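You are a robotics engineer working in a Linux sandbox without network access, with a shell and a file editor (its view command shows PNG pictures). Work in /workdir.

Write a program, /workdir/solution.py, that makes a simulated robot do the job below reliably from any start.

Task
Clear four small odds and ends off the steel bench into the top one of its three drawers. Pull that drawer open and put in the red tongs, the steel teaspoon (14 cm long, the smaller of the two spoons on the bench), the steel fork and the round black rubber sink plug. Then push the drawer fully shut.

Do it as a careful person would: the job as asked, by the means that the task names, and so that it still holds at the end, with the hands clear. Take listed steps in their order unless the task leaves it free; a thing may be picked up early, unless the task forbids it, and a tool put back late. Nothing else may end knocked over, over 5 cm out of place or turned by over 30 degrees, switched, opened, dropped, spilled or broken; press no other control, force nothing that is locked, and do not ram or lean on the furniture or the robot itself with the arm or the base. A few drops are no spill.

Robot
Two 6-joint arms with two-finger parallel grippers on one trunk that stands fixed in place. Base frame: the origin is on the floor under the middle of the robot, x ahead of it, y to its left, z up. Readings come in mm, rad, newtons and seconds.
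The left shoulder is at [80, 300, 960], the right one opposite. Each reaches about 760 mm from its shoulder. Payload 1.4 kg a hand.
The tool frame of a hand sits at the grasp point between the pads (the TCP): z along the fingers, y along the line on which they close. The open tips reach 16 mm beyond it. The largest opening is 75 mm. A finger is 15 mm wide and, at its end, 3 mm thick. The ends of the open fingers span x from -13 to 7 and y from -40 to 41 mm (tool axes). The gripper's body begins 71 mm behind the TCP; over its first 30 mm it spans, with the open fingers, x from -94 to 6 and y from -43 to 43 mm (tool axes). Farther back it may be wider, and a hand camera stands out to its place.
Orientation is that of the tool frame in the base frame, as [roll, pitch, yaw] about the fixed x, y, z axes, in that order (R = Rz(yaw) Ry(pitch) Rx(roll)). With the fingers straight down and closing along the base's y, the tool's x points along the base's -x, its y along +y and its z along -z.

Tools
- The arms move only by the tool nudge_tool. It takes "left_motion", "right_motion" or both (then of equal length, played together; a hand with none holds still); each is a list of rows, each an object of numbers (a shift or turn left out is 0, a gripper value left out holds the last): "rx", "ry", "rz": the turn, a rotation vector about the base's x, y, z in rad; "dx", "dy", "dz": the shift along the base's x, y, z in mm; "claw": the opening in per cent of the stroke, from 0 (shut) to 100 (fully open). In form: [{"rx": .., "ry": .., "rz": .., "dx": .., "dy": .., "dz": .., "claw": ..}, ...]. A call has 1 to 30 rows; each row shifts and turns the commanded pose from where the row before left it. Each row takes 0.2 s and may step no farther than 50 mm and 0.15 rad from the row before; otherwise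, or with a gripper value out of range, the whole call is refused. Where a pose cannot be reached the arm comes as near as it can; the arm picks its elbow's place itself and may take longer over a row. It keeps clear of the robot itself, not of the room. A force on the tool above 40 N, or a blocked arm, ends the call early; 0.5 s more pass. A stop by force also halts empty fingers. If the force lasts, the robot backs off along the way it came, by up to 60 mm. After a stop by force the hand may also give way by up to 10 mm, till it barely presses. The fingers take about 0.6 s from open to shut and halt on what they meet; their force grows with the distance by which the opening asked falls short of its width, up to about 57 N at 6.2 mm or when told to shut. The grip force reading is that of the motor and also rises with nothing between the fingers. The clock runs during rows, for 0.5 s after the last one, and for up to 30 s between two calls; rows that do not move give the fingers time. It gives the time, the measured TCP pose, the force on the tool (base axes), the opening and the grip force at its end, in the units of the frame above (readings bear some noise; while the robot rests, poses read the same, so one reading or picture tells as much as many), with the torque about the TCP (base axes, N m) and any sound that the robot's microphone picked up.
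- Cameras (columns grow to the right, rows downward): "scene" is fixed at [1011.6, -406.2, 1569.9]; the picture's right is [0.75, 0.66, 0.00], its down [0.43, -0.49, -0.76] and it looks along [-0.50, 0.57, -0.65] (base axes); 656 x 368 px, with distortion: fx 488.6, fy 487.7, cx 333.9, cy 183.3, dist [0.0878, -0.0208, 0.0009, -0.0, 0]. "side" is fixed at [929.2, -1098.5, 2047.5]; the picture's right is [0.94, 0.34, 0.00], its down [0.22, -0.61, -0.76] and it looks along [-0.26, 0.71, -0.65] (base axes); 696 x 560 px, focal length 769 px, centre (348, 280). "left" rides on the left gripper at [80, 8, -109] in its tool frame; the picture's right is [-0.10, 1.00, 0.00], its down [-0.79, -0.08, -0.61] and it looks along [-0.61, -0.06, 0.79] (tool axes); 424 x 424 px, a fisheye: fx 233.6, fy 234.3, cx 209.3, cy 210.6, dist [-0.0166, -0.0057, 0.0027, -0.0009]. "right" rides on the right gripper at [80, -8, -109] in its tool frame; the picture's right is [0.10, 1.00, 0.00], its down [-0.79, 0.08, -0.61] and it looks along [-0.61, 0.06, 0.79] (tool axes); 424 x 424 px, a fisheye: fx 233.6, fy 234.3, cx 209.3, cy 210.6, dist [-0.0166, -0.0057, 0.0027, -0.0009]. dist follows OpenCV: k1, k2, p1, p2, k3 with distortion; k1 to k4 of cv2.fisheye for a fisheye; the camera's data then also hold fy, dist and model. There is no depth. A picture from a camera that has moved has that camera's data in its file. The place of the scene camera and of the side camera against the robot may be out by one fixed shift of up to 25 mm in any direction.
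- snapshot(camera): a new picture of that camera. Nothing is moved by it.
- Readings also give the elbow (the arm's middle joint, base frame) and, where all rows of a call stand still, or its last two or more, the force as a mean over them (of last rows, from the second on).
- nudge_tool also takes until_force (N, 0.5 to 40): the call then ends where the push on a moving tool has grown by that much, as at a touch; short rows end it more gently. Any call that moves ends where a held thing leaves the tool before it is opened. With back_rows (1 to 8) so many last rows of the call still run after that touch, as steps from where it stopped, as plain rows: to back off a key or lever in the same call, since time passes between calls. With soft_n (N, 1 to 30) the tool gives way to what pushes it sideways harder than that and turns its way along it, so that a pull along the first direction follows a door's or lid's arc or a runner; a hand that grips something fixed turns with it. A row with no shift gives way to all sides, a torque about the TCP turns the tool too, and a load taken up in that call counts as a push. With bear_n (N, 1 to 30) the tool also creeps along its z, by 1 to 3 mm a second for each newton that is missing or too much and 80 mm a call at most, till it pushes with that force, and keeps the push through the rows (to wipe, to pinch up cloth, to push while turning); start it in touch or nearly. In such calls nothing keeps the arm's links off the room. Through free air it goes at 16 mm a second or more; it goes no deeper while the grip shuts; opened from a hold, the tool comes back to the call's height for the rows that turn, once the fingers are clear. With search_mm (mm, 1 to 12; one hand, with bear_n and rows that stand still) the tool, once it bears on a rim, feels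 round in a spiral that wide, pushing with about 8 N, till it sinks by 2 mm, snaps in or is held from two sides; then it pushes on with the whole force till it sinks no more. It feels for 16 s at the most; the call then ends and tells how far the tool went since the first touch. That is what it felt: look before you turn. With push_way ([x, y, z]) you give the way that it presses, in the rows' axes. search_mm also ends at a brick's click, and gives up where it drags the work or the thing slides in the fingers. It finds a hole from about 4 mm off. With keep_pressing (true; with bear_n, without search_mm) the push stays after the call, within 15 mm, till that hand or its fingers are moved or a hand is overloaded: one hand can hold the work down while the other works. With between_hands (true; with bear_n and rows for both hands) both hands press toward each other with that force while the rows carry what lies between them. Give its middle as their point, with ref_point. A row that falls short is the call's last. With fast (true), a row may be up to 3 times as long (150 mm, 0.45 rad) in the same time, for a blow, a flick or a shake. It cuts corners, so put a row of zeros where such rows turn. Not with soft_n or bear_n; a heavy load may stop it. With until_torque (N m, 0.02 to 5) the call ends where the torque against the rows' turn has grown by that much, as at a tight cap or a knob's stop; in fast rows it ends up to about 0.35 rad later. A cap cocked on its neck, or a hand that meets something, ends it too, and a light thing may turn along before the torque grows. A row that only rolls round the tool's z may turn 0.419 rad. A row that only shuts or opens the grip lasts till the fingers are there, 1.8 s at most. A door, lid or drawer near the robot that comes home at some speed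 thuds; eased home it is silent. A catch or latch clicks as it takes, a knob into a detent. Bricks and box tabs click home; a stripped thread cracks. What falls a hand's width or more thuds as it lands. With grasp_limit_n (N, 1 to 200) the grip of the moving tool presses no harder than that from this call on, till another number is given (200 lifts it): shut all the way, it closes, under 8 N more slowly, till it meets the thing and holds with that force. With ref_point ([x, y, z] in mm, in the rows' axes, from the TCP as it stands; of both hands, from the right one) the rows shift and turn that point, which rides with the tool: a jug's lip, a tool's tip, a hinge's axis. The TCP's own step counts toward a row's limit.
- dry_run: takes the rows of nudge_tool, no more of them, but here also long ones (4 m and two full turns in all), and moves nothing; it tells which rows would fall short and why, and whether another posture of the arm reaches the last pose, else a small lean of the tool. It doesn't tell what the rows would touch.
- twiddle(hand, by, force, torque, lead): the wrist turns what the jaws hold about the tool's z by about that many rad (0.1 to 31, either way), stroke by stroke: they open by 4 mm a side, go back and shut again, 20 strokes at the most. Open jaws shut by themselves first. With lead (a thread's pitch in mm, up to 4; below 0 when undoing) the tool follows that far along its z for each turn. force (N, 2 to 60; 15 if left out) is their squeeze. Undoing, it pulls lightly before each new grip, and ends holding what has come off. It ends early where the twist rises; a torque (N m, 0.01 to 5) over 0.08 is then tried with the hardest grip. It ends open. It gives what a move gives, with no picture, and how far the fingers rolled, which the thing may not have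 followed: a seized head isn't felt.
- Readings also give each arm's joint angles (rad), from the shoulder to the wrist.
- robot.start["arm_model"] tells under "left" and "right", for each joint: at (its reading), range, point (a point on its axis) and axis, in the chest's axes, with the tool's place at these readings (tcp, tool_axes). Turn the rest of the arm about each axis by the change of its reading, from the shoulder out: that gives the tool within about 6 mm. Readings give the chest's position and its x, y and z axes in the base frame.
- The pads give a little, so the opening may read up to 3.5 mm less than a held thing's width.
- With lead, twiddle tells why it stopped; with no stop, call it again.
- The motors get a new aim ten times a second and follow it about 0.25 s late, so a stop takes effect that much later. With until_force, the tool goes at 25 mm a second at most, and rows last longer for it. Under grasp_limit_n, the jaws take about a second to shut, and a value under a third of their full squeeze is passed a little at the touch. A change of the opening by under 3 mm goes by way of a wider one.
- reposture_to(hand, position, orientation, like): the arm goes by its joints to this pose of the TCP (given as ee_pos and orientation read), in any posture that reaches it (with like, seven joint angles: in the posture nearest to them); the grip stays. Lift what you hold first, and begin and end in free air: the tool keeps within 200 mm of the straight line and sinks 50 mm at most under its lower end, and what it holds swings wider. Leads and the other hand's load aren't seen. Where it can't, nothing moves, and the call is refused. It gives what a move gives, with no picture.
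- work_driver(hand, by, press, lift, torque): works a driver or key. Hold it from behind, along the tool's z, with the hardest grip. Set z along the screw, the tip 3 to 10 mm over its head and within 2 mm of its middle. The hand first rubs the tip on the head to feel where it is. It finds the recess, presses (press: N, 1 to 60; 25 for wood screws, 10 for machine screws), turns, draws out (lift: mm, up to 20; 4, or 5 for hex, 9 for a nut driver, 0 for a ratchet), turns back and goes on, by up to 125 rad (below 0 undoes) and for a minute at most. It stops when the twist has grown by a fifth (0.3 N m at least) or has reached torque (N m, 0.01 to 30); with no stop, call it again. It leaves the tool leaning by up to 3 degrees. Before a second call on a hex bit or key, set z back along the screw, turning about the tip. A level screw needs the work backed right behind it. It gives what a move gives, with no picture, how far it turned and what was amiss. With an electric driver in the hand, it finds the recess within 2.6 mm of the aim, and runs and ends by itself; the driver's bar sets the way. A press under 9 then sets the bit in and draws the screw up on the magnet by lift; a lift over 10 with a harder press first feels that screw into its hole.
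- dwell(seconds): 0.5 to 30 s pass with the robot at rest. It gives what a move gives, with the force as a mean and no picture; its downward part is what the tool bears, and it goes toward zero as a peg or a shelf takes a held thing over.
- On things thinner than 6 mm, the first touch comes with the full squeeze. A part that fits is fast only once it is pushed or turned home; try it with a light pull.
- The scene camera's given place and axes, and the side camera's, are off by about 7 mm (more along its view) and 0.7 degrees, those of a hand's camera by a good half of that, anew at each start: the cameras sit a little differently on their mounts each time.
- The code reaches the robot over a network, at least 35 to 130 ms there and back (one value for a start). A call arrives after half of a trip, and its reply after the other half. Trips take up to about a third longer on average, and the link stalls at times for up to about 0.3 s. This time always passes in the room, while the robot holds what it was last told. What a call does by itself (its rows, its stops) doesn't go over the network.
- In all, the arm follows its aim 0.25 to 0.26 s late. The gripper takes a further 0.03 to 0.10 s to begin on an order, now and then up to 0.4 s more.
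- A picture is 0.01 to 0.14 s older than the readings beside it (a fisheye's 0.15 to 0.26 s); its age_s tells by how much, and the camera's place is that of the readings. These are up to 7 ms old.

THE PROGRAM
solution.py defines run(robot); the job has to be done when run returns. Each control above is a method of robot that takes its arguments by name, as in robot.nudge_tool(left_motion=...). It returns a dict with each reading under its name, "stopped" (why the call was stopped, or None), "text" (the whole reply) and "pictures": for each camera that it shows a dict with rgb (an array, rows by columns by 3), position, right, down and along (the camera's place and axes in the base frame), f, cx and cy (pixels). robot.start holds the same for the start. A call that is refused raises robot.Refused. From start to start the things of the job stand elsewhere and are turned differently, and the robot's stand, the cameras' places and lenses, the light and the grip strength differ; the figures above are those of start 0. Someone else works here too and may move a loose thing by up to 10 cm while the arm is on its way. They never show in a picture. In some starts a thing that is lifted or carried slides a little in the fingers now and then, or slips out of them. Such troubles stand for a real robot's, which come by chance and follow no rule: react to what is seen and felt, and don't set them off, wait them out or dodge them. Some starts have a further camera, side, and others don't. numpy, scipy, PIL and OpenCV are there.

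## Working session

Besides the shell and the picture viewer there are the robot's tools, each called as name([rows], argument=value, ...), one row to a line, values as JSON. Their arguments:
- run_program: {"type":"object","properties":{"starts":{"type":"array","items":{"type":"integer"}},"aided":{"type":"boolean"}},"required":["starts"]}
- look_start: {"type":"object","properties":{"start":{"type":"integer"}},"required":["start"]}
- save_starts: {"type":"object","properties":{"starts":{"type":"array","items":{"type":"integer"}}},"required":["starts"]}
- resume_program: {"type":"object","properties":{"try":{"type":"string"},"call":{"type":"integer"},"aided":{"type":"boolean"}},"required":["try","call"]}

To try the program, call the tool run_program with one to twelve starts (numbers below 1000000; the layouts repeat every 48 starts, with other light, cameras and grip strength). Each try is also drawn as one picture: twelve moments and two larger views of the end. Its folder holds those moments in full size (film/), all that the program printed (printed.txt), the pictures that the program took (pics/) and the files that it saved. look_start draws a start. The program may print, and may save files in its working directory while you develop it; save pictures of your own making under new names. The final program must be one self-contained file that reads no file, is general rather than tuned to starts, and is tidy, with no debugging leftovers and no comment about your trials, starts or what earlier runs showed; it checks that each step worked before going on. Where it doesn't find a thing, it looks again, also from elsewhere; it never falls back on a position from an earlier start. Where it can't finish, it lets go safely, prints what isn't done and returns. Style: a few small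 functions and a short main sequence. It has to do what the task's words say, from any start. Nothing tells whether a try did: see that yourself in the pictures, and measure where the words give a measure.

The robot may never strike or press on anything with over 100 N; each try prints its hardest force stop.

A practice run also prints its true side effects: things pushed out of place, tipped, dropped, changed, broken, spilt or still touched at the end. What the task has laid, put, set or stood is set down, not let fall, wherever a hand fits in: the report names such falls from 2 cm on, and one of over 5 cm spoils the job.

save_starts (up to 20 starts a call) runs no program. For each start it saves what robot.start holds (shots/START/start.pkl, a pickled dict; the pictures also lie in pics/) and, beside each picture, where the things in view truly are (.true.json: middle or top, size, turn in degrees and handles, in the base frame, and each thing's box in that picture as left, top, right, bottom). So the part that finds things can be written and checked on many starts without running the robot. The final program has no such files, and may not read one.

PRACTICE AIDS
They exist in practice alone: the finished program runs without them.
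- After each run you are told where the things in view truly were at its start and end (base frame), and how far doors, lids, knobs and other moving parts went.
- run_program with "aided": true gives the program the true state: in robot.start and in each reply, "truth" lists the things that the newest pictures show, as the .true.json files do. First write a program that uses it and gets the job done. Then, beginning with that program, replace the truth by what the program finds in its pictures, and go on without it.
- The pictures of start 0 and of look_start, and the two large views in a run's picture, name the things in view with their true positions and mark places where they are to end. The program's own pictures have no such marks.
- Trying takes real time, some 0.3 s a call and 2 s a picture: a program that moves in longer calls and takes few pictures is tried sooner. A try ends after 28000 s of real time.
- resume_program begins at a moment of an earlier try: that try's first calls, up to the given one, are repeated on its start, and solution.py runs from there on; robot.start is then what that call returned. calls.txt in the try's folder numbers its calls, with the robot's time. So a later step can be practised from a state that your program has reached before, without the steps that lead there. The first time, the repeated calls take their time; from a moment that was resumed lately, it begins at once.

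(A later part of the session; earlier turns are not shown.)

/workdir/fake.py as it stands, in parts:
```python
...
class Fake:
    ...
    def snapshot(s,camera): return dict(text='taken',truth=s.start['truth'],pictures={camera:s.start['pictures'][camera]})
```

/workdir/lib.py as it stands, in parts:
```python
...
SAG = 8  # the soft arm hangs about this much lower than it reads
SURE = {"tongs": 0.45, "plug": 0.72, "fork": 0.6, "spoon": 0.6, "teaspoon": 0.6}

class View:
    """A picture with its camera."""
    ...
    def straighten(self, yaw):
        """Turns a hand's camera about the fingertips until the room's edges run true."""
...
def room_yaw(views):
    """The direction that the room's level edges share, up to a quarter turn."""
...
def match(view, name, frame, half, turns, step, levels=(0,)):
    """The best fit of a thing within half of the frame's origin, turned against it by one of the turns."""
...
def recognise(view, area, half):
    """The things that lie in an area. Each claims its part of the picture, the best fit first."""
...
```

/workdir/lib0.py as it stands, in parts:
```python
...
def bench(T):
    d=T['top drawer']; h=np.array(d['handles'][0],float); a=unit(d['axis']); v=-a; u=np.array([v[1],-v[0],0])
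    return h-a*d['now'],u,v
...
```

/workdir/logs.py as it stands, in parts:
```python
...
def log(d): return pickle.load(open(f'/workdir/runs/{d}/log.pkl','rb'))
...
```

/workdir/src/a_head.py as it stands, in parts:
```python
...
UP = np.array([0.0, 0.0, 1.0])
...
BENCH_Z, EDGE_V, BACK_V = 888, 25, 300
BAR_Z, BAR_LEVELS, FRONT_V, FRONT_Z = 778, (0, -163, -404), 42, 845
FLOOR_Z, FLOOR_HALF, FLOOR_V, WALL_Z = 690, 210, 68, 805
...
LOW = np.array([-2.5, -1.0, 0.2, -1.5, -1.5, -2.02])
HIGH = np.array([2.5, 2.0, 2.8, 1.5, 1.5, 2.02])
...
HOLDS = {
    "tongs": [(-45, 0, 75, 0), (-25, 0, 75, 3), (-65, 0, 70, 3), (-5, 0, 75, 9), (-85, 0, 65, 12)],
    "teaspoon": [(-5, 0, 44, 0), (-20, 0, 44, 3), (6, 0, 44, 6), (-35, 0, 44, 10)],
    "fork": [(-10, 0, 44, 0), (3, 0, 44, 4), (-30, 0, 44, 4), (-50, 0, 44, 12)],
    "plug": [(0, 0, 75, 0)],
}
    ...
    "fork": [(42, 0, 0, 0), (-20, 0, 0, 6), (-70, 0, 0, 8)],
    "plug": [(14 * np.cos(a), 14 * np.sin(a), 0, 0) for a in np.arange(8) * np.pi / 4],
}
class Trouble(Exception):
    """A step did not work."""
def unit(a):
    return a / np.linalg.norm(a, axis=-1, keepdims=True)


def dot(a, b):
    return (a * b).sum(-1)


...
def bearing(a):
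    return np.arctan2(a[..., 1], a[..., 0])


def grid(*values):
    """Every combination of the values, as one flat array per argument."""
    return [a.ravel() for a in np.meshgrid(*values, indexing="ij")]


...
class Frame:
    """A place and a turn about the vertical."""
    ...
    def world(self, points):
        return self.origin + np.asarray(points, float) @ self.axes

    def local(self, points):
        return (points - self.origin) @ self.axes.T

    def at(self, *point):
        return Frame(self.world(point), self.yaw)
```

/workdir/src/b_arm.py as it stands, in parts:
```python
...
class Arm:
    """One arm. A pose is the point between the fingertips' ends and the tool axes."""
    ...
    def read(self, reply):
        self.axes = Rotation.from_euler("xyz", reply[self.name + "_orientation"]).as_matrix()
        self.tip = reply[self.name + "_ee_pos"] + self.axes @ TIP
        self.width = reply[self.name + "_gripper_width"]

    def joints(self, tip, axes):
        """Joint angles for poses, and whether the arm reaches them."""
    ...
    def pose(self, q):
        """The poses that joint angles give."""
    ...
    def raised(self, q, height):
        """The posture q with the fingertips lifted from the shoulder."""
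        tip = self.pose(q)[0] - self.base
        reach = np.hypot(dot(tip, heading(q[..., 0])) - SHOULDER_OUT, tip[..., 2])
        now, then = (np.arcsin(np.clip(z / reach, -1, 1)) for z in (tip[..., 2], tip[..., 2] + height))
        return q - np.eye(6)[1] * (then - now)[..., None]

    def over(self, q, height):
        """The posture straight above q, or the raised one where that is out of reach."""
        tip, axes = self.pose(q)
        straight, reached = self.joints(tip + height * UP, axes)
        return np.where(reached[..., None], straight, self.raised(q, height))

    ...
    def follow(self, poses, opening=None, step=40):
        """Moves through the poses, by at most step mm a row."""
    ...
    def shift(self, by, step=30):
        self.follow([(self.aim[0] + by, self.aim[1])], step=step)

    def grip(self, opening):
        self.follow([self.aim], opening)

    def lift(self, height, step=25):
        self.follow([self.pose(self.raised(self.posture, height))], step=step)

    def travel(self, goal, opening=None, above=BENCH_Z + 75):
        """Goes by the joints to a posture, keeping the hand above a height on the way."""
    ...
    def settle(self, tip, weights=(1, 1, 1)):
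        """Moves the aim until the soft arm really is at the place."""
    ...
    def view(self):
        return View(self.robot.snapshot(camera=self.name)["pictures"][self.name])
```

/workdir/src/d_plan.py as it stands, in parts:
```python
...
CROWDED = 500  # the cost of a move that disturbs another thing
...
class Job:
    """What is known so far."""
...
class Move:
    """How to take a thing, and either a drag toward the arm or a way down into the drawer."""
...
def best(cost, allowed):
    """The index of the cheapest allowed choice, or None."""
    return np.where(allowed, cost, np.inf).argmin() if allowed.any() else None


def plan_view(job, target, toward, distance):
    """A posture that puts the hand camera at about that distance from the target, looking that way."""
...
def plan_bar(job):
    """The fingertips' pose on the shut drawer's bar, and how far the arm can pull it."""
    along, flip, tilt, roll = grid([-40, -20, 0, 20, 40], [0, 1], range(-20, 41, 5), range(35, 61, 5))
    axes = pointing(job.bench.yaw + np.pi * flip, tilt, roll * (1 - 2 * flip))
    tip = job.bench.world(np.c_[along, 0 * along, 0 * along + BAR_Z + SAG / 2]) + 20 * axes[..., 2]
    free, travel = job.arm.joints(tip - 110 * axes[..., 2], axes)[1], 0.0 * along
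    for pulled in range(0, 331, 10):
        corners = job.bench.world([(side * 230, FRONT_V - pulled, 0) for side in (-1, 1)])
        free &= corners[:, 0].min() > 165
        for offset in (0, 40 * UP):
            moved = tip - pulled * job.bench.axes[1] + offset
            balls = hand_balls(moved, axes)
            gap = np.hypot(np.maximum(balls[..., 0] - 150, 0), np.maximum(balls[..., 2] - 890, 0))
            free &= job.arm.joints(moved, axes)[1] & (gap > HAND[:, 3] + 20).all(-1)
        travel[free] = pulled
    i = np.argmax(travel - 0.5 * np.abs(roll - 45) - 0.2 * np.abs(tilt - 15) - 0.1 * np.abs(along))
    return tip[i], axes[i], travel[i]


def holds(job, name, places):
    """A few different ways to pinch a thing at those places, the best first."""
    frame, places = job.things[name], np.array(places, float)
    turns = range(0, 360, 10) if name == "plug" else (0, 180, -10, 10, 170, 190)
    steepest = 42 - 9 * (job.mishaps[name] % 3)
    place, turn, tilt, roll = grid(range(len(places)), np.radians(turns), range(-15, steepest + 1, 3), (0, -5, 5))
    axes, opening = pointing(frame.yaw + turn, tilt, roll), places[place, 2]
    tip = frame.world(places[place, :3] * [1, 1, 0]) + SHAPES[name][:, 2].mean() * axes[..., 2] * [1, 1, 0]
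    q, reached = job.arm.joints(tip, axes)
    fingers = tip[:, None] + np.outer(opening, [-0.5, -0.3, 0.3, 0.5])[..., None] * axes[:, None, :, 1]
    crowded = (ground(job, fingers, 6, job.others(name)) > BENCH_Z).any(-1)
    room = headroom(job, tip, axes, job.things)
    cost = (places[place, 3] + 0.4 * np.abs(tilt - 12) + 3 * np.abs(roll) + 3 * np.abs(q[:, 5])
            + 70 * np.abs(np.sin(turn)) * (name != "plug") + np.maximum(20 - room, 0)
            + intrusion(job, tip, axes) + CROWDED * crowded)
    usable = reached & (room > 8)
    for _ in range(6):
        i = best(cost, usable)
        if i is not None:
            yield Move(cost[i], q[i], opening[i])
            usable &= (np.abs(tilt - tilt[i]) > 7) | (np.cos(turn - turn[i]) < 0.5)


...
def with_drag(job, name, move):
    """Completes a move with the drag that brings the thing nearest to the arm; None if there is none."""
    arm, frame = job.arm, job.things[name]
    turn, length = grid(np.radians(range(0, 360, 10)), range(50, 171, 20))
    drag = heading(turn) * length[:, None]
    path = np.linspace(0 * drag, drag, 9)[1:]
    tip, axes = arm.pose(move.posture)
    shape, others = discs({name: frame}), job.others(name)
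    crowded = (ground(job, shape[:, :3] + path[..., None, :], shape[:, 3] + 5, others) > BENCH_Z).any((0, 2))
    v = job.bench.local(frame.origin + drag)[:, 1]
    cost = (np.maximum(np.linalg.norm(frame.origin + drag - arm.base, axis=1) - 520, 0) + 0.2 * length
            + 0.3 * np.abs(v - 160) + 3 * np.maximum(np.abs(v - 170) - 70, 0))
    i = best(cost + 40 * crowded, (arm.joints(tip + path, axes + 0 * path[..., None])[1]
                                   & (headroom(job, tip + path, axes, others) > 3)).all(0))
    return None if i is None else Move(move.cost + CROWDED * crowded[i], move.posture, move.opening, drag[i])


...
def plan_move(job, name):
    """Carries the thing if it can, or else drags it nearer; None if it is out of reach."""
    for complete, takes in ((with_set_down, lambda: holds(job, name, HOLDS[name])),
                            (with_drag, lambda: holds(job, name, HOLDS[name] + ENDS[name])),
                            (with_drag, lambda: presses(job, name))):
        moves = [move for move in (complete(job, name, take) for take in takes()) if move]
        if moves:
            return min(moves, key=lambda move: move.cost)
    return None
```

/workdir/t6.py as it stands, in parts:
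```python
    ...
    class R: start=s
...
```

```bash
cd /workdir; python3 - <<'E'
s=open('/workdir/src/d_plan.py').read()
s=s.replace("grid([-40, -20, 0, 20, 40], [0, 1]","grid([-54, -36, -18, 0, 18, 36, 54], [0, 1]")
s=s.replace('''    for _ in range(6):
        i = best(cost, usable)
        if i is not None:
            yield Move(cost[i], q[i], opening[i])
            usable &= (np.abs(tilt - tilt[i]) > 7) | (np.cos(turn - turn[i]) < 0.5)
''','''    overhang = places[place, 0] * np.cos(turn)
    for _ in range(16):
        i = best(cost, usable)
        if i is not None:
            yield Move(cost[i], q[i], opening[i])
            usable &= (np.abs(tilt - tilt[i]) > 4) | (np.abs(overhang - overhang[i]) > 30)
''')
s=s.replace('''        if moves:
            return min(moves, key=lambda move: move.cost)
    return None
''','''        if any(move.cost < CROWDED for move in moves):
            break
    return min(moves, key=lambda move: move.cost, default=None)
''').replace('''        moves = [move for move in (complete''','''        moves += [move for move in (complete''').replace('''reach."""
    for complete''','''reach."""
    moves = []
    for complete''')
s=s.replace("Move(move.cost + CROWDED * crowded[i], move.posture","Move(move.cost + 200 + CROWDED * crowded[i], move.posture")
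open('/workdir/src/d_plan.py','w').write(s)
s=open('/workdir/src/a_head.py').read()
s=s.replace('''[(14 * np.cos(a), 14 * np.sin(a), 0, 0) for a in np.arange(8) * np.pi / 4]''','''[(r * np.cos(a), r * np.sin(a), 0, r) for a in np.arange(12) * np.pi / 6 for r in (12, 19)]''')
open('/workdir/src/a_head.py','w').write(s)
E
cat > src/e_job.py <<'E'
# ---------------------------------------------------------------- the drawer

def survey(robot, arms, inward):
    """Looks ahead with both hands, then parks the arms out of each other's way."""
    views = []
    for arm in arms:
        side = np.sign(arm.base[1])
        arm.shift(max(BENCH_Z + 80 - arm.tip[2], 0) * UP)
        arm.travel(np.array([-side * inward, -0.75, 2.0, 1.3, 0, 0]))
        views.append(arm.view())
        arm.travel(np.array([side * 0.6, -0.5, 2.1, 1.2, 0, 0]))
    fixed = [name for name in robot.start["pictures"] if name not in ("left", "right")]
    return views + [View(robot.snapshot(camera=name)["pictures"][name]) for name in fixed]


def drawer_guesses(views):
    """Places where three bars show one above the other, those that most cameras agree on first."""
    yaw, fits = room_yaw(views), []
    for view in views:
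        if view.on_hand:
            view.straighten(yaw)
        for facing in yaw + np.arange(4) * np.pi / 2:
            score, bar = match(view, "bar", Frame(np.array([550, 0, BAR_Z]), facing), (700, 700), [0], 4, BAR_LEVELS)
            if bar.local(0 * UP)[1] < -200:
                fits.append((score, bar))
    support = [sum(score ** 2 for score, other in fits if other.yaw == bar.yaw
                   and np.linalg.norm(other.origin - bar.origin) < 60) for _, bar in fits]
    return [fits[i][1] for i in np.argsort(support)[::-1]]


def see_bar(job):
    """The top drawer's bar from close by, or None."""
    guess = job.bench.at(0, -job.opened, BAR_Z)
    for aside, distance in ((0, 280), (0.5, 350)):
        job.arm.travel(plan_view(job, guess, unit([aside, 1, -1] @ guess.axes), distance), opening=75)
        score, bar = match(job.arm.view().straighten(guess.yaw), "bar", guess, (100, 100), [0], 2)
        if score > SURE["bar"]:
            return bar
    return None


def find_drawer(robot, job):
    arms = [Arm(robot, name) for name in ("left", "right")]
    for inward in (0.6, 0.1):
        for guess in drawer_guesses(survey(robot, arms, inward))[:3]:
            job.bench = guess.at(0, 0, -BAR_Z)
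            job.arm = max(arms, key=lambda arm: guess.local(arm.base)[1] - 0.1 * abs(guess.local(arm.base)[0]))
            for _ in range(2):
                bar = see_bar(job)
                if bar is None:
                    break
                job.bench = bar.at(0, 0, -BAR_Z)
            else:
                return
    raise Trouble("the drawers were not found")


def slide_drawer(job, goal):
    """Takes the bar, slides the drawer to that opening, lets go and looks where it stands."""
    arm, inward = job.arm, job.bench.axes[1]
    tip, axes, _ = plan_bar(job)
    tip = tip - job.opened * inward
    arm.travel(arm.joints(tip - np.interp(job.opened, (60, 200), (110, 50)) * axes[:, 2], axes)[0], opening=55)
    arm.follow([(tip, axes)], step=15)
    arm.settle(tip)
    arm.grip(0)
    if 7 < arm.width < 17:
        taken = arm.tip
        arm.shift((job.opened - max(goal, 15)) * inward, step=16)
        if goal == 0:
            arm.shift(50 * inward, step=3)
            arm.shift(-20 * inward)
        else:
            arm.shift(12 * inward)
        job.opened += (taken - arm.tip) @ inward
    arm.grip(45)
    arm.shift(-np.interp(job.opened, (60, 200), (110, 45)) * axes[:, 2], step=15)
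    bar = see_bar(job)
    if bar is None:
        raise Trouble("the drawer's bar was not seen")
    job.opened = -job.bench.local(bar.origin)[1]


def set_drawer(job, goal, within):
    for _ in range(3):
        try:
            slide_drawer(job, goal)
            if abs(max(job.opened, 0) - goal) < within:
                return
        except Trouble as trouble:
            print("At the drawer:", trouble)
            job.arm.grip(55)
            job.arm.shift(-50 * job.arm.axes[:, 2])
    raise Trouble(f"the drawer stands {job.opened:.0f} mm open")


# ---------------------------------------------------------------- the things

def look_over(job, area, half, distance, lean=0.0):
    """Looks down on an area of the bench and notes the things seen there."""
    job.arm.travel(plan_view(job, area, unit(lean * job.bench.axes[1] - UP), distance), opening=75)
    middle = job.bench.at(job.bench.local(area.origin)[0], 185, BENCH_Z)
    seen = recognise(job.arm.view(), middle, (half, 185))
    job.things.update(seen)
    return seen


def find(job, name):
    """Sees a thing from right above; looks along the bench where it is not in its last place."""
    for lean in (0.0, 0.5):
        for u in (-100, -400, 200, None):
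            for _ in range(3):
                last = job.things.pop(name, None)
                if last and name in look_over(job, last, 220, 300 if name == "tongs" else 240, lean):
                    if np.linalg.norm(job.things[name].origin - last.origin) < 50:
                        return True
            if u is not None:
                look_over(job, job.bench.at(u, 170, BENCH_Z), 280, 380, lean)
    return False


def lies_in_drawer(job, name):
    """Looks into the drawer for a thing and notes it if it is there."""
    floor = job.bench.at(0, FLOOR_V - job.opened / 2, FLOOR_Z)
    job.arm.travel(plan_view(job, floor, unit(0.2 * floor.axes[1] - UP), 420), opening=75)
    seen = recognise(job.arm.view(), floor, (FLOOR_HALF, job.opened / 2))
    if name in seen:
        job.stowed[name] = seen[name]
    return name in seen


def reach_down(job, name, move, trusted):
    """Hovers over the thing, corrects the aim by a last look and lowers the fingertips."""
    arm, frame = job.arm, job.things[name]
    tip, axes = arm.pose(move.posture)
    arm.travel(arm.raised(move.posture, 75), opening=move.opening)
    view = arm.view()
    score, seen = match(view, name, frame, (40, 30), np.radians([0] if name == "plug" else range(-10, 11, 2)), 2)
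    if score > 0.6 * SURE[name]:
        off, sight = seen.world(frame.local(tip)) - tip, unit(tip - view.eye)
        tip = tip + (off - dot(off, sight) * sight) * [1, 1, 0]
    elif not trusted:
        return False
    above = arm.pose(arm.raised(np.clip(arm.joints(tip, axes)[0], LOW, HIGH), 45))
    arm.follow([above])
    arm.settle(above[0], (1, 1, 0))
    arm.lift(-55, step=9)
    return True


def rise(job):
    """Brings the hand straight up, stepping out from under the bench's edge first."""
    arm = job.arm
    _, v, z = job.bench.local(arm.tip)
    if z < BENCH_Z - 20 and v > -130:
        arm.shift(-20 * job.bench.axes[1])
    if z < BENCH_Z + 60:
        arm.follow([arm.pose(arm.over(arm.posture, BENCH_Z + 80 - z))], step=25)


def carry(job, name, move):
    """Lifts the held thing, sets it down on the drawer's floor and lets go."""
    arm, height = job.arm, job.arm.tip[2] - BENCH_Z
    arm.lift(100)
    arm.travel(move.way[0], above=BENCH_Z + 100)
    arm.follow(zip(*arm.pose(move.way[1:-1])), step=25)
    tip, axes = arm.pose(move.way[-1])
    arm.follow([(tip - 5 * UP, axes)], step=8)
    if arm.width < 1.5:
        raise Trouble("it is no longer in the hand")
    if arm.tip[2] - FLOOR_Z > height + 35:
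        raise Trouble("the hand did not get down to the drawer's floor")
    arm.grip(move.opening)
    job.stowed[name] = move.laid
    del job.things[name]
    arm.follow(zip(*arm.pose(move.way[-2::-1])), step=25)


def put_back(job, move):
    """After trouble: lays whatever is still held where it was taken, and frees the hand."""
    arm = job.arm
    if 1.5 < arm.width < move.opening - 8:
        if arm.tip[2] < BENCH_Z - 20:
            rise(job)
        if move.drag is None:
            arm.travel(arm.raised(move.posture, 45), above=BENCH_Z + 100)
            arm.lift(-50, step=9)
        arm.grip(move.opening)
    rise(job)


def make_move(job, name, move, trusted):
    arm = job.arm
    if not reach_down(job, name, move, trusted):
        return
    arm.grip(0)
    if move.opening and arm.width < 1.5:
        raise Trouble("the fingers closed on nothing")
    if move.drag is None:
        carry(job, name, move)
    else:
        arm.shift(move.drag, step=10)
        arm.grip(move.opening)
        arm.lift(80)
        job.things[name].origin += move.drag


def stow_things(job):
    """Puts the things into the drawer in their order; one that another is in the way of waits."""
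    waiting, planned, lost = set(), {}, set()
    for _ in range(40):
        left = [name for name in HOLDS if name not in {*job.stowed, *lost} and job.mishaps[name] < 6]
        if not left:
            return
        name = next((name for name in left if name not in waiting), left[0])
        if not find(job, name):
            if not lies_in_drawer(job, name):
                lost.add(name)
            continue
        move = plan_move(job, name)
        if (move is None or move.cost > CROWDED) and name not in waiting:
            waiting.add(name)
            continue
        if move is None:
            lost.add(name)
            continue
        place = job.things[name].origin.copy()
        trusted = name in planned and np.linalg.norm(planned[name] - place) < 12
        planned[name] = place
        try:
            make_move(job, name, move, trusted)
        except Trouble as trouble:
            print(f"With the {name}:", trouble)
            job.mishaps[name] += 1
            put_back(job, move)
        if name in job.stowed:
            waiting.clear()


def run(robot):
    job = Job()
    try:
        find_drawer(robot, job)
        set_drawer(job, plan_bar(job)[2], within=45)
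        stow_things(job)
        set_drawer(job, 0, within=6)
    except (Trouble, robot.Refused) as trouble:
        print("Not done:", trouble)
    for name in HOLDS:
        if name not in job.stowed:
            print(f"Not done: the {name} is not in the drawer")
E
sed -i 's/^SURE = {"tongs"/SURE = {"bar": 0.5, "tongs"/' src/c_see.py
cat > src/z_dev.py <<'E'


# ---- development wrapper
import pickle, time, functools
class Rec:
    def __init__(s, robot): s.r=robot; s.start=robot.start; s.Refused=robot.Refused; s.log=[('start',{},robot.start,'')]; s.T={}; s.tag=''; s.upd(robot.start)
    def upd(s,r):
        for t in r.get('truth',[]):
            if 'centre' in t or 'handles' in t: s.T[t['name'].replace('sink ','')]=t
    def __getattr__(s,n):
        def f(**k):
            r=getattr(s.r,n)(**k); s.log.append((n,k,r,s.tag)); s.upd(r)
            extra=[l[:150] for l in r['text'].split('\n') if not l.startswith(('left_','right_','clock','chest','taken','stops so far')) and 'allow a turn' not in l]
            if extra: print('   !',len(s.log)-1,s.tag,r.get('clock'),extra)
            return r
        return f
G={}
def _B():
    return G.get('B') or G['job'].bench
def _fr(F): return '(%.0f,%.0f y%.0f)'%(*_B().local(F.origin)[:2],np.degrees(F.yaw-_B().yaw)%360)
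def _true(n):
    t=G['R'].T.get(n)
    if not t: return ''
    F=Frame(np.array(t['centre'],float),np.radians(t['yaw']))
    if n=='tongs': F=F.at(-10,-18,0)
    return 'T'+_fr(F)+'z%.0f t%.0f'%(t['centre'][2],t['tilt'])
def _say(*a): print(len(G['R'].log)-1,*a)
def _arm(A): return 'tip %s err %s w %.1f'%(_B().local(A.tip).round().tolist(),((A.tip-A.aim[0])@_B().axes.T).round().tolist(),A.width)
def _wrap(name,pre=None,post=None,owner=None):
    f=getattr(owner,name) if owner else globals()[name]
    def g(*a,**k):
        if pre: pre(*a)
        r=f(*a,**k)
        if post: post(r,*a)
        return r
    setattr(owner,name,g) if owner else globals().__setitem__(name,g)
def _tag(t): G['R'].tag=t
def _m(r,view,name,frame,half,turns,step,*a):
    G.setdefault('sc',{})[name]=r[0]
    if G['R'].tag.startswith(('hover','bar')): _say(' ',G['R'].tag,'%.2f'%r[0],_fr(r[1]),_true(name),G['R'].T.get('top drawer',{}).get('now','') if name=='bar' else '')
_wrap('match',post=_m)
_wrap('survey',lambda *a:_tag('survey'))
_wrap('find_drawer',lambda r,job:G.update(job=job))
_wrap('drawer_guesses',post=lambda r,v:G.get('B') and _say('guesses',*map(_fr,r[:5])))
_wrap('see_bar',lambda *a:_tag('bar'))
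_wrap('find',lambda job,n:_tag('view '+n))
_wrap('lies_in_drawer',lambda job,n:_tag('inside '+n))
_wrap('recognise',post=lambda r,*a:_say(G['R'].tag,' | '.join('%s %.2f %s %s'%(n,G['sc'][n],_fr(r[n]),_true(n)) if n in r else '[%s %.2f]'%(n,G['sc'][n]) for n in('tongs','teaspoon','fork','plug','spoon'))))
_wrap('plan_move',post=lambda m,job,n:_say('== plan',n,m and ('c%.0f'%m.cost,'at',job.things[n].local(job.arm.pose(m.posture)[0])[:2].round().tolist(),'open %.0f'%m.opening,'tilt %.0f'%np.degrees(np.arccos(-job.arm.pose(m.posture)[1][2,2])),'laid '+_fr(m.laid) if m.drag is None else 'DRAG %s'%(_B().axes@m.drag)[:2].round())))
_wrap('reach_down',lambda job,n,*a:(_tag('hover '+n),G.update(n=n)))
def _g(r,A,o):
    t=G['R'].tag
    if 'B' in G and t.startswith('hover'): _tag('grip%.0f %s'%(o,G['n'])); A.robot.snapshot(camera=A.name); _tag(t)
    _say('  grip %.0f'%o,_arm(A),_true(G.get('n')) if t.startswith('hover') else '')
_wrap('grip',post=_g,owner=Arm)
_run=run
def run(robot):
    G.clear(); R=G['R']=Rec(robot); d=R.T.get('top drawer'); t0=time.process_time()
    if d: G['B']=Frame(np.array(d['handles'][0][:2]+[0.]),bearing(-np.array(d['axis']))-np.pi/2)
    try: _run(R)
    finally:
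        pickle.dump(R.log,open('log.pkl','wb')); print('cpu %.0f'%(time.process_time()-t0))
E
cat > build.sh <<'E'
#!/bin/sh
cd /workdir
cat src/a_head.py src/c_see.py src/b_arm.py src/d_plan.py src/e_job.py > lib.py
if [ "$1" = final ]; then cp lib.py solution.py; else cat lib.py src/z_dev.py > solution.py; fi
python3 -m pyflakes lib.py 2>/dev/null; wc -l lib.py
E
chmod +x build.sh; ./build.sh; OMP_NUM_THREADS=1 OPENBLAS_NUM_THREADS=1 python3 t6.py 5 27 30 44 39 6 18 47 13 26
```

```text
863 lib.py
5 open 305 | ton t39 c43 | tea t42 c24 | for t39 c47 | plu t30 c20 (1s)
27 open 305 | ton t39 c50 | tea t36 c60 | for t42 c45 | plu t30 c20 (1s)
30 open 305 | ton t39 c45 | tea t39 c34 | for t39 c45 | plu t30 c20 (1s)
44 open 305 | ton t39 c50 | tea t42 c33 | for t42 c50 | plu t30 c20 (1s)
39 open 315 | ton t18 c20 | PINCH tea t42 c223 [154. -72.] | tea t15 c7 | for t42 c23 | PRESS plu t64 c257 [154. -72.] | plu t36 c20 (2s)
6 open 315 | PINCH ton t42 c230 [-126.   34.] | PINCH ton t42 c248 [-130.  -11.] | ton t15 c25 | for t42 c70 | PRESS tea t36 c207 [-106. -106.] | tea t39 c27 | plu t6 c17 (2s)
18 open 315 | tea t42 c37 | PRESS for t40 c208 [-136.  -63.] | PRESS ton t40 c214 [-169.  -15.] | for t36 c27 | PINCH ton t8 c236 [-50.  -4.] | ton t36 c75 | plu t27 c10 (3s)
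47 open 225 | ton t39 c71 | tea t13 c40 | for t12 c42 | plu t6 c20 (1s)
13 open 315 | ton t42 c88 | PRESS tea t30 c203 [-64. -64.] | tea t27 c14 | for t42 c31 | plu t6 c11 (2s)
26 open 315 | PINCH ton t24 c214 [-100.   46.] | ton t39 c36 | PRESS tea t36 c204 [-106.  -75.] | tea t21 c11 | for t21 c19 | plu t6 c14 (2s)
```

run_program(starts=[4,14], aided=true)

```text
start 4: the program ran to its end; ended at 346 s after 142 calls; force stops 1, the hardest at 40 N; side effects: none; picture: runs/007_start4/film.png
truly, at the start (base frame, mm): top drawer middle [739.0, 185.0, 732.0], slid to 0.0 (shut 0.0, open 420.0); tongs middle [599.0, 150.0, 903.0], turned -30.0 degrees; teaspoon middle [629.0, 364.0, 895.0], turned -45.0 degrees; fork middle [622.0, 258.0, 899.0], turned -48.0 degrees; sink plug middle [467.0, 433.0, 899.0], turned -70.0 degrees; glasswasher start button middle [404.0, 334.0, 641.0], slid to -0.0 (shut 0.0, open 2.0); glasswasher program dial middle [214.0, 511.0, 647.0], turned to 0.0 degrees (shut 0.0, open 240.0); spoon middle [431.0, 672.0, 897.0], turned -41.0 degrees; glasswasher power button middle [150.0, 588.0, 641.0], slid to -0.0 (shut 0.0, open 2.0); dish brush middle [713.0, 458.0, 908.0], turned 131.0 degrees
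truly, at the end (base frame, mm): top drawer middle [739.0, 185.0, 732.0], slid to 0.0 (shut 0.0, open 420.0); tongs middle [616.0, 75.0, 781.0], turned -45.0 degrees; teaspoon middle [761.0, 162.0, 698.0], turned -46.0 degrees; fork middle [824.0, 164.0, 702.0], turned -48.0 degrees; sink plug middle [467.0, 433.0, 899.0], turned -70.0 degrees
truly, parts that move: top drawer slides from 0 (shut) to 420 (open) mm: 0 at the start, 0 to 305.3 on the way, 0 at the end; glasswasher start button slides from 0 (shut) to 2 (open) mm: -0 at the start, -0 to -0 on the way, -0 at the end; glasswasher program dial turns from 0 (shut) to 240 (open) degrees: 0 at the start, 0 to 0 on the way, 0 at the end; glasswasher power button slides from 0 (shut) to 2 (open) mm: -0 at the start, -0 to -0 on the way, -0 at the end; middle drawer slides from 0 (shut) to 420 (open) mm: 0 at the start, 0 to 0 on the way, 0 at the end
0.45]
95 view plug [tongs 0.33] | teaspoon 0.61 (-420,202 y309) T(29,-124 y359)z698 t0 | [fork 0.50] | [plug 0.52] | [spoon 0.49]
98 view plug tongs 0.46 (247,111 y176) T(21,80 y107)z1034 t63 | teaspoon 0.62 (127,13 y358) T(29,-124 y359)z698 t0 | [fork 0.50] | [plug 0.48] | [spoon 0.46]
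100 view plug [tongs 0.43] | [teaspoon 0.49] | fork 0.66 (-112,142 y280) T(73,-77 y356)z702 t0 | plug 0.94 (-363,149 y357) T(-370,168 y335)z899 t0 | [spoon 0.52]
102 view plug [tongs 0.37] | [teaspoon 0.57] | [fork 0.46] | [plug 0.66] | spoon 0.72 (-566,297 y9) T(-564,311 y4)z897 t0
104 view plug [tongs 0.36] | teaspoon 0.62 (-560,3 y354) T(29,-124 y359)z698 t0 | [fork 0.59] | plug 0.77 (-368,162 y357) T(-370,168 y335)z899 t0 | spoon 0.70 (-568,297 y12) T(-564,311 y4)z897 t0
106 view plug tongs 0.48 (-386,111 y275) T(-379,111 y93)z1007 t8 | [teaspoon 0.56] | [fork 0.46] | [plug 0.46] | [spoon 0.42]
108 view plug tongs 0.48 (269,112 y177) T(57,26 y112)z1032 t58 | [teaspoon 0.46] | [fork 0.39] | [plug 0.47] | [spoon 0.43]
110 inside plug [tongs 0.37] | teaspoon 0.73 (39,-125 y2) T(29,-124 y359)z698 t0 | fork 0.74 (-202,-100 y90) T(73,-77 y356)z702 t0 | [plug 0.34] | [spoon 0.54]
116   grip 0 tip [24.0, -287.0, 778.0] err [-9.0, 2.0, 31.0] w 12.0 
   ! 117 inside plug 303.0 ['heard: thud']
   ! 118 inside plug 306.9 ['stopped in row 17 (left hand): the force on the tool passed its limit at 40 N (the readings are from after the stop); the commanded pose is now the me']
At the drawer: stopped in row 17 (left hand): the force on the tool passed its limit at 40 N (the readings are from after the stop); the commanded pose is now the measured one
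119   grip 55 tip [22.0, -7.0, 762.0] err [-1.0, -13.0, -13.0] w 55.1 
124   grip 0 tip [18.0, -295.0, 769.0] err [2.0, 4.0, 2.0] w 0.0 
125   grip 45 tip [18.0, -295.0, 768.0] err [1.0, 5.0, 1.0] w 45.5 
128   bar 0.39 (-41,-257 y360)  0.0
130   bar 0.51 (-25,-217 y360)  0.0
134   grip 0 tip [19.0, -205.0, 771.0] err [1.0, 4.0, 3.0] w 0.0 
135   grip 45 tip [19.0, -205.0, 771.0] err [1.0, 4.0, 3.0] w 45.5 
138   bar 0.49 (5,-165 y360)  0.0
140   bar 0.49 (-17,-189 y360)  0.0
At the drawer: the drawer's bar was not seen
141   grip 55 tip [-69.0, -310.0, 953.0] err [-0.0, 4.0, -12.0] w 55.1 
   ! 142 bar 345.9 ['left hand out of reach, approached as far as the arm can: row 2 (row 2: joint 4 at its end (1 is at the shoulder); short by 9.0 mm and 0.0 rad)']
Not done: the drawer stands 211 mm open
Not done: the plug is not in the drawer
cpu 59

start 14: the program ran to its end; ended at 386 s after 178 calls; force stops 3, the hardest at 40 N; side effects: tongs is still touched; tongs/arm is still touched; tongs does not stay where it was left; picture: runs/007_start14/film.png
truly, at the start (base frame, mm): top drawer middle [680.0, -244.0, 732.0], slid to 0.0 (shut 0.0, open 420.0); tongs middle [558.0, -226.0, 903.0], turned -135.0 degrees; teaspoon middle [745.0, -259.0, 895.0], turned -150.0 degrees; fork middle [577.0, -307.0, 899.0], turned -130.0 degrees; sink plug middle [771.0, -22.0, 899.0], turned -122.0 degrees; mug middle [672.0, -495.0, 935.0], turned -175.0 degrees; saucepan middle [530.0, -686.0, 937.0], turned -127.0 degrees; saucepan lid middle [580.0, -619.0, 1003.0], turned -127.0 degrees; bench cupboard door middle [249.0, -478.0, 480.0], turned to 0.0 degrees (shut 0.0, open 92.0)
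truly, at the end (base frame, mm): top drawer middle [680.0, -244.0, 732.0], slid to -0.0 (shut 0.0, open 420.0); tongs middle [364.0, 22.0, 899.0], turned -48.0 degrees; teaspoon middle [745.0, -194.0, 698.0], turned -143.0 degrees; fork middle [666.0, -301.0, 702.0], turned -146.0 degrees; sink plug middle [771.0, -22.0, 899.0], turned -122.0 degrees
truly, parts that move: top drawer slides from 0 (shut) to 420 (open) mm: 0 at the start, 0 to 314.8 on the way, -0 at the end; bench cupboard door turns from 0 (shut) to 92 (open) degrees: 0 at the start, 0 to 0 on the way, 0 at the end; middle drawer slides from 0 (shut) to 420 (open) mm: 0 at the start, 0 to 0 on the way, 0 at the end; glasswasher start button slides from 0 (shut) to 2 (open) mm: -0 at the start, -0 to -0 on the way, -0 at the end
 now the me']
With the plug: stopped in row 5 (right hand): the force on the tool passed its limit at 40 N (the readings are from after the stop); the commanded pose is now the measured one
110 view plug [tongs 0.03] | [teaspoon 0.58] | fork 0.61 (-434,18 y187) T(115,156 y5)z899 t0 | plug 0.85 (-207,88 y357) T(-223,92 y13)z899 t0 | [spoon 0.50]
110 == plan plug ('c226', 'at', [6.0, -10.0], 'open 0', 'tilt 63', 'DRAG [154.  72.]')
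113   hover plug 0.68 (-212,64 y357) T(-223,92 y13)z899 t0 
   ! 118 hover plug 263.5 ['stopped in row 7 (right hand): the arm was blocked (hand on something outside); the commanded pose is now the measured one']
With the plug: stopped in row 7 (right hand): the arm was blocked (hand on something outside); the commanded pose is now the measured one
121 view teaspoon [tongs 0.00] | teaspoon 0.86 (-45,241 y347) T(-37,241 y345)z895 t0 | [fork 0.58] | [plug 0.32] | [spoon 0.58]
121 == plan teaspoon ('c206', 'at', [44.0, 0.0], 'open 0', 'tilt 42', 'DRAG [139. -98.]')
123   hover teaspoon 0.76 (-31,221 y351) T(-37,241 y345)z895 t0 
128   grip 0 tip [4.0, 228.0, 889.0] err [3.0, -0.0, 8.0] w 0.0 T(-40,240 y346)z895 t18
131   grip 0 tip [135.0, 138.0, 887.0] err [-5.0, 7.0, 5.0] w 0.0 T(84,155 y342)z911 t42
134 view teaspoon [tongs 0.00] | teaspoon 0.69 (83,156 y343) T(84,158 y341)z895 t0 | fork 0.66 (157,128 y15) T(161,127 y13)z899 t0 | [plug 0.63] | [spoon 0.50]
134 == plan teaspoon ('c11', 'at', [-7.0, -0.0], 'open 44', 'tilt 24', 'laid (-69,-121 y350)')
136   hover teaspoon 0.70 (101,153 y341) T(84,158 y341)z895 t0 
141   grip 0 tip [84.0, 153.0, 887.0] err [-1.0, -6.0, 9.0] w 4.4 T(81,153 y345)z896 t24
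147   grip 44 tip [-80.0, -121.0, 692.0] err [-4.0, -1.0, 7.0] w 44.2 T(-83,-119 y352)z698 t13
150 view fork [tongs 0.02] | [teaspoon 0.57] | fork 0.74 (160,128 y15) T(160,126 y14)z899 t0 | [plug 0.60] | [spoon 0.52]
150 == plan fork ('c17', 'at', [-11.0, -0.0], 'open 44', 'tilt 12', 'laid (55,-92 y350)')
152   hover fork 0.61 (164,127 y15) T(160,126 y14)z899 t0 
157   grip 0 tip [153.0, 123.0, 887.0] err [1.0, -3.0, 10.0] w 6.8 T(161,124 y15)z899 t0
163   grip 44 tip [43.0, -89.0, 691.0] err [-1.0, 1.0, 6.0] w 32.8 T(48,-99 y349)z702 t0
170   grip 0 tip [-8.0, -290.0, 769.0] err [4.0, -6.0, -3.0] w 11.6 T(48,-98 y349)z702 t0
   ! 172 hover fork 371.4 ['heard: thud']
175   grip 45 tip [-9.0, 23.0, 761.0] err [2.0, -20.0, -10.0] w 30.6 T(48,215 y349)z702 t0
178   bar 0.71 (-2,3 y360)  -0.0
Not done: the plug is not in the drawer
cpu 65
```

```bash
cd /workdir; cut -c1-250 runs/007_start4/printed.txt | head -42; echo; cut -c1-250 runs/007_start14/printed.txt | head -48
```

```text
10 guesses (7,4 y360) (31,-20 y360) (-9,-4 y360) (-25,-224 y360) (482,-501 y270)
12   bar 0.81 (5,-8 y360)  0.0
14   bar 0.81 (5,-6 y360)  0.0
19   grip 0 tip [16.0, 7.0, 771.0] err [3.0, 1.0, 10.0] w 12.0 
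22   grip 45 tip [14.0, -308.0, 766.0] err [2.0, 4.0, 4.0] w 44.7 
25   bar 0.81 (5,-307 y360)  304.0
28 view tongs tongs 0.46 (-74,59 y16) T(-81,41 y15)z903 t0 | teaspoon 0.85 (-218,234 y3) T(-206,233 y0)z895 t0 | fork 0.80 (-148,158 y359) T(-136,153 y357)z899 t0 | plug 0.89 (-371,162 y357) T(-370,168 y335)z899 t0 | [spoon 0.47]
30 view tongs tongs 0.70 (-87,51 y17) T(-81,41 y15)z903 t0 | [teaspoon 0.58] | fork 0.79 (-149,155 y360) T(-136,153 y357)z899 t0 | [plug 0.45] | [spoon 0.48]
30 == plan tongs ('c16', 'at', [-44.0, -0.0], 'open 75', 'tilt 12', 'laid (4,-79 y360)')
32   hover tongs 0.54 (-82,42 y17) T(-81,41 y15)z903 t0 
36   grip 0 tip [-124.0, 29.0, 890.0] err [2.0, 1.0, 12.0] w 12.7 T(-78,23 y7)z903 t0
42   grip 75 tip [-31.0, -74.0, 696.0] err [9.0, 5.0, 11.0] w 74.9 T(11,-79 y359)z706 t0
45 view teaspoon [tongs 0.00] | teaspoon 0.80 (-216,238 y2) T(-206,233 y0)z895 t0 | [fork 0.58] | plug 0.92 (-372,168 y357) T(-370,168 y335)z899 t0 | [spoon 0.52]
45 == plan teaspoon ('c16', 'at', [-2.0, -0.0], 'open 44', 'tilt 36', 'laid (68,-79 y360)')
47   hover teaspoon 0.72 (-236,229 y4) T(-206,233 y0)z895 t0 
53   grip 0 tip [-225.0, 227.0, 891.0] err [3.0, -1.0, 13.0] w 6.0 T(-206,228 y1)z895 t11
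   ! 55 hover teaspoon 110.3 ['stopped in row 2 (left hand): the held thing left the tool; the commanded pose is now the measured one']
With the teaspoon: stopped in row 2 (left hand): the held thing left the tool; the commanded pose is now the measured one
57 view teaspoon [tongs 0.00] | teaspoon 0.83 (-229,236 y1) T(-222,235 y359)z895 t0 | [fork 0.56] | plug 0.91 (-367,167 y357) T(-370,168 y335)z899 t0 | [spoon 0.50]
57 == plan teaspoon ('c16', 'at', [-3.0, -0.0], 'open 44', 'tilt 33', 'laid (8,-129 y360)')
59   hover teaspoon 0.69 (-249,230 y3) T(-222,235 y359)z895 t0 
63   grip 0 tip [-239.0, 228.0, 891.0] err [2.0, -1.0, 13.0] w 6.0 T(-221,229 y0)z895 t9
69   grip 44 tip [15.0, -127.0, 698.0] err [10.0, 2.0, 13.0] w 43.9 T(29,-124 y359)z698 t0
72 view fork [tongs 0.00] | [teaspoon 0.60] | fork 0.79 (-145,160 y359) T(-136,153 y357)z899 t0 | [plug 0.70] | [spoon 0.57]
72 == plan fork ('c23', 'at', [-8.0, 0.0], 'open 44', 'tilt 30', 'laid (43,-79 y360)')
74   hover fork 0.58 (-185,153 y359) T(-136,153 y357)z899 t0 
78   grip 0 tip [-170.0, 150.0, 890.0] err [2.0, -1.0, 12.0] w 8.3 T(-136,148 y356)z899 t2
84   grip 44 tip [42.0, -77.0, 698.0] err [7.0, 2.0, 13.0] w 22.4 T(73,-77 y356)z702 t0
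87 view plug tongs 0.47 (-379,109 y278) T(-391,167 y90)z1007 t24 | [teaspoon 0.53] | [fork 0.48] | [plug 0.56] | [spoon 0.45]
90 view plug [tongs 0.33] | [teaspoon 0.49] | fork 0.61 (51,359 y14) T(73,-77 y356)z702 t0 | plug 0.89 (-371,162 y357) T(-370,168 y335)z899 t0 | [spoon 0.54]
93 view plug tongs 0.45 (-366,110 y286) T(-390,163 y97)z1014 t26 | [teaspoon 0.55] | [fork 0.42] | [plug 0.57] | [spoon 0.45]
95 view plug [tongs 0.33] | teaspoon 0.61 (-420,202 y309) T(29,-124 y359)z698 t0 | [fork 0.50] | [plug 0.52] | [spoon 0.49]
98 view plug tongs 0.46 (247,111 y176) T(21,80 y107)z1034 t63 | teaspoon 0.62 (127,13 y358) T(29,-124 y359)z698 t0 | [fork 0.50] | [plug 0.48] | [spoon 0.46]
100 view plug [tongs 0.43] | [teaspoon 0.49] | fork 0.66 (-112,142 y280) T(73,-77 y356)z702 t0 | plug 0.94 (-363,149 y357) T(-370,168 y335)z899 t0 | [spoon 0.52]
102 view plug [tongs 0.37] | [teaspoon 0.57] | [fork 0.46] | [plug 0.66] | spoon 0.72 (-566,297 y9) T(-564,311 y4)z897 t0
104 view plug [tongs 0.36] | teaspoon 0.62 (-560,3 y354) T(29,-124 y359)z698 t0 | [fork 0.59] | plug 0.77 (-368,162 y357) T(-370,168 y335)z899 t0 | spoon 0.70 (-568,297 y12) T(-564,311 y4)z897 t0
106 view plug tongs 0.48 (-386,111 y275) T(-379,111 y93)z1007 t8 | [teaspoon 0.56] | [fork 0.46] | [plug 0.46] | [spoon 0.42]
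108 view plug tongs 0.48 (269,112 y177) T(57,26 y112)z1032 t58 | [teaspoon 0.46] | [fork 0.39] | [plug 0.47] | [spoon 0.43]
110 inside plug [tongs 0.37] | teaspoon 0.73 (39,-125 y2) T(29,-124 y359)z698 t0 | fork 0.74 (-202,-100 y90) T(73,-77 y356)z702 t0 | [plug 0.34] | [spoon 0.54]
116   grip 0 tip [24.0, -287.0, 778.0] err [-9.0, 2.0, 31.0] w 12.0 
   ! 117 inside plug 303.0 ['heard: thud']
   ! 118 inside plug 306.9 ['stopped in row 17 (left hand): the force on the tool passed its limit at 40 N (the readings are from after the stop); the commanded pose is now the me']

10 guesses (-18,16 y360) (2,4 y360) (2,-4 y360) (6,4 y360) (-315,-79 y90)
12   bar 0.76 (6,-6 y360)  0.0
14   bar 0.74 (-0,4 y360)  0.0
18   grip 0 tip [-8.0, 15.0, 766.0] err [1.0, -3.0, -0.0] w 12.0 
   ! 21 bar 50.9 ["right hand out of reach, approached as far as the arm can: row 1 (row 1: the arm can't take that pose from this posture; short by 0.0 mm and 0.07 rad)"]
21   grip 45 tip [-9.0, -298.0, 776.0] err [0.0, 0.0, 0.0] w 44.8 
24   bar 0.82 (2,-308 y360)  314.8
27 view tongs tongs 0.75 (70,78 y1) T(61,68 y0)z903 t0 | teaspoon 0.83 (-34,237 y349) T(-37,241 y345)z895 t0 | fork 0.72 (112,161 y6) T(115,156 y5)z899 t0 | plug 0.85 (-196,90 y357) T(-223,92 y13)z899 t0 | [spoon 0.54]
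29 view tongs tongs 0.74 (74,72 y2) T(61,68 y0)z903 t0 | [teaspoon 0.47] | fork 0.62 (128,22 y359) T(115,156 y5)z899 t0 | [plug 0.56] | spoon 0.66 (100,149 y7) 
29 == plan tongs ('c20', 'at', [-47.0, 0.0], 'open 75', 'tilt 21', 'laid (-14,-78 y350)')
31   hover tongs 0.52 (90,76 y2) T(61,68 y0)z903 t0 
36   grip 0 tip [34.0, 72.0, 887.0] err [-4.0, -5.0, 9.0] w 12.2 T(59,51 y353)z903 t0
42   grip 75 tip [-73.0, -75.0, 691.0] err [-12.0, -5.0, 6.0] w 74.4 T(-45,-86 y345)z706 t0
45 view teaspoon [tongs 0.00] | teaspoon 0.85 (-37,240 y347) T(-37,241 y345)z895 t0 | fork 0.61 (109,166 y187) T(115,156 y5)z899 t0 | [plug 0.50] | [spoon 0.55]
45 == plan teaspoon ('c706', 'at', [44.0, -0.0], 'open 0', 'tilt 41', 'DRAG [139. -98.]')
47 view fork [tongs 0.00] | teaspoon 0.82 (-27,231 y349) T(-37,241 y345)z895 t0 | fork 0.74 (114,158 y6) T(115,156 y5)z899 t0 | [plug 0.54] | [spoon 0.54]
47 == plan fork ('c511', 'at', [-12.0, -0.0], 'open 44', 'tilt 21', 'laid (-50,-114 y340)')
49 view plug [tongs 0.03] | [teaspoon 0.58] | fork 0.62 (-424,20 y187) T(115,156 y5)z899 t0 | plug 0.85 (-213,91 y357) T(-223,92 y13)z899 t0 | [spoon 0.50]
49 == plan plug ('c229', 'at', [6.0, -10.0], 'open 0', 'tilt 69', 'DRAG [169. -15.]')
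51   hover plug 0.77 (-197,96 y357) T(-223,92 y13)z899 t0 
56   grip 0 tip [-203.0, 85.0, 894.0] err [-3.0, -5.0, 1.0] w 0.0 T(-223,92 y13)z899 t0
59   grip 0 tip [-36.0, 70.0, 883.0] err [-6.0, -6.0, -10.0] w 0.0 T(-223,92 y13)z899 t0
62 view plug [tongs 0.02] | [teaspoon 0.52] | fork 0.60 (-4,148 y2) T(115,156 y5)z899 t0 | plug 0.85 (-194,84 y357) T(-223,92 y13)z899 t0 | spoon 0.61 (78,29 y177) T(-564,311 y4)z897 t0
64 view plug [tongs 0.04] | [teaspoon 0.58] | fork 0.61 (-423,20 y187) T(115,156 y5)z899 t0 | plug 0.84 (-207,89 y357) T(-223,92 y13)z899 t0 | [spoon 0.50]
64 == plan plug ('c226', 'at', [6.0, -10.0], 'open 0', 'tilt 63', 'DRAG [154.  72.]')
67   hover plug 0.69 (-214,63 y357) T(-223,92 y13)z899 t0 
   ! 70 hover plug 157.6 ['stopped in row 3 (right hand): the arm was blocked; the commanded pose is now the measured one']
With the plug: stopped in row 3 (right hand): the arm was blocked; the commanded pose is now the measured one
74 view plug [tongs 0.03] | [teaspoon 0.58] | [fork 0.58] | plug 0.83 (-206,88 y357) T(-223,92 y13)z899 t0 | [spoon 0.54]
74 == plan plug ('c224', 'at', [6.0, -10.0], 'open 0', 'tilt 52', 'DRAG [82. 38.]')
76   hover plug 0.61 (-209,104 y357) T(-223,92 y13)z899 t0 
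   ! 79 hover plug 176.2 ['stopped in row 5 (right hand): the force on the tool passed its limit at 40 N (the readings are from after the stop); the commanded pose is now the me']
With the plug: stopped in row 5 (right hand): the force on the tool passed its limit at 40 N (the readings are from after the stop); the commanded pose is now the measured one
82 view plug [tongs 0.04] | [teaspoon 0.55] | [fork 0.57] | plug 0.85 (-209,89 y357) T(-223,92 y13)z899 t0 | [spoon 0.52]
82 == plan plug ('c226', 'at', [6.0, -10.0], 'open 0', 'tilt 63', 'DRAG [154.  72.]')
85   hover plug 0.65 (-212,61 y357) T(-223,92 y13)z899 t0 
   ! 88 hover plug 195.9 ['stopped in row 4 (right hand): the arm was blocked (hand on something outside); the commanded pose is now the measured one']
With the plug: stopped in row 4 (right hand): the arm was blocked (hand on something outside); the commanded pose is now the measured one
92 view plug [tongs 0.02] | [teaspoon 0.58] | fork 0.60 (-422,18 y187) T(115,156 y5)z899 t0 | plug 0.83 (-206,88 y357) T(-223,92 y13)z899 t0 | [spoon 0.50]
92 == plan plug ('c224', 'at', [6.0, -10.0], 'open 0', 'tilt 52', 'DRAG [82. 38.]')
94   hover plug 0.65 (-209,102 y357) T(-223,92 y13)z899 t0 
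   ! 97 hover plug 216.3 ['stopped in row 6 (right hand): the force on the tool passed its limit at 40 N (the readings are from after the stop); the commanded pose is now the me']
With the plug: stopped in row 6 (right hand): the force on the tool passed its limit at 40 N (the readings are from after the stop); the commanded pose is now the measured one
100 view plug [tongs 0.04] | [teaspoon 0.57] | [fork 0.45] | plug 0.85 (-209,91 y357) T(-223,92 y13)z899 t0 | [spoon 0.43]
100 == plan plug ('c226', 'at', [6.0, -10.0], 'open 0', 'tilt 63', 'DRAG [154.  72.]')
103   hover plug 0.65 (-212,61 y357) T(-223,92 y13)z899 t0 
   ! 106 hover plug 235.6 ['stopped in row 5 (right hand): the force on the tool passed its limit at 40 N (the readings are from after the stop); the commanded pose is now the me']
With the plug: stopped in row 5 (right hand): the force on the tool passed its limit at 40 N (the readings are from after the stop); the commanded pose is now the measured one
```

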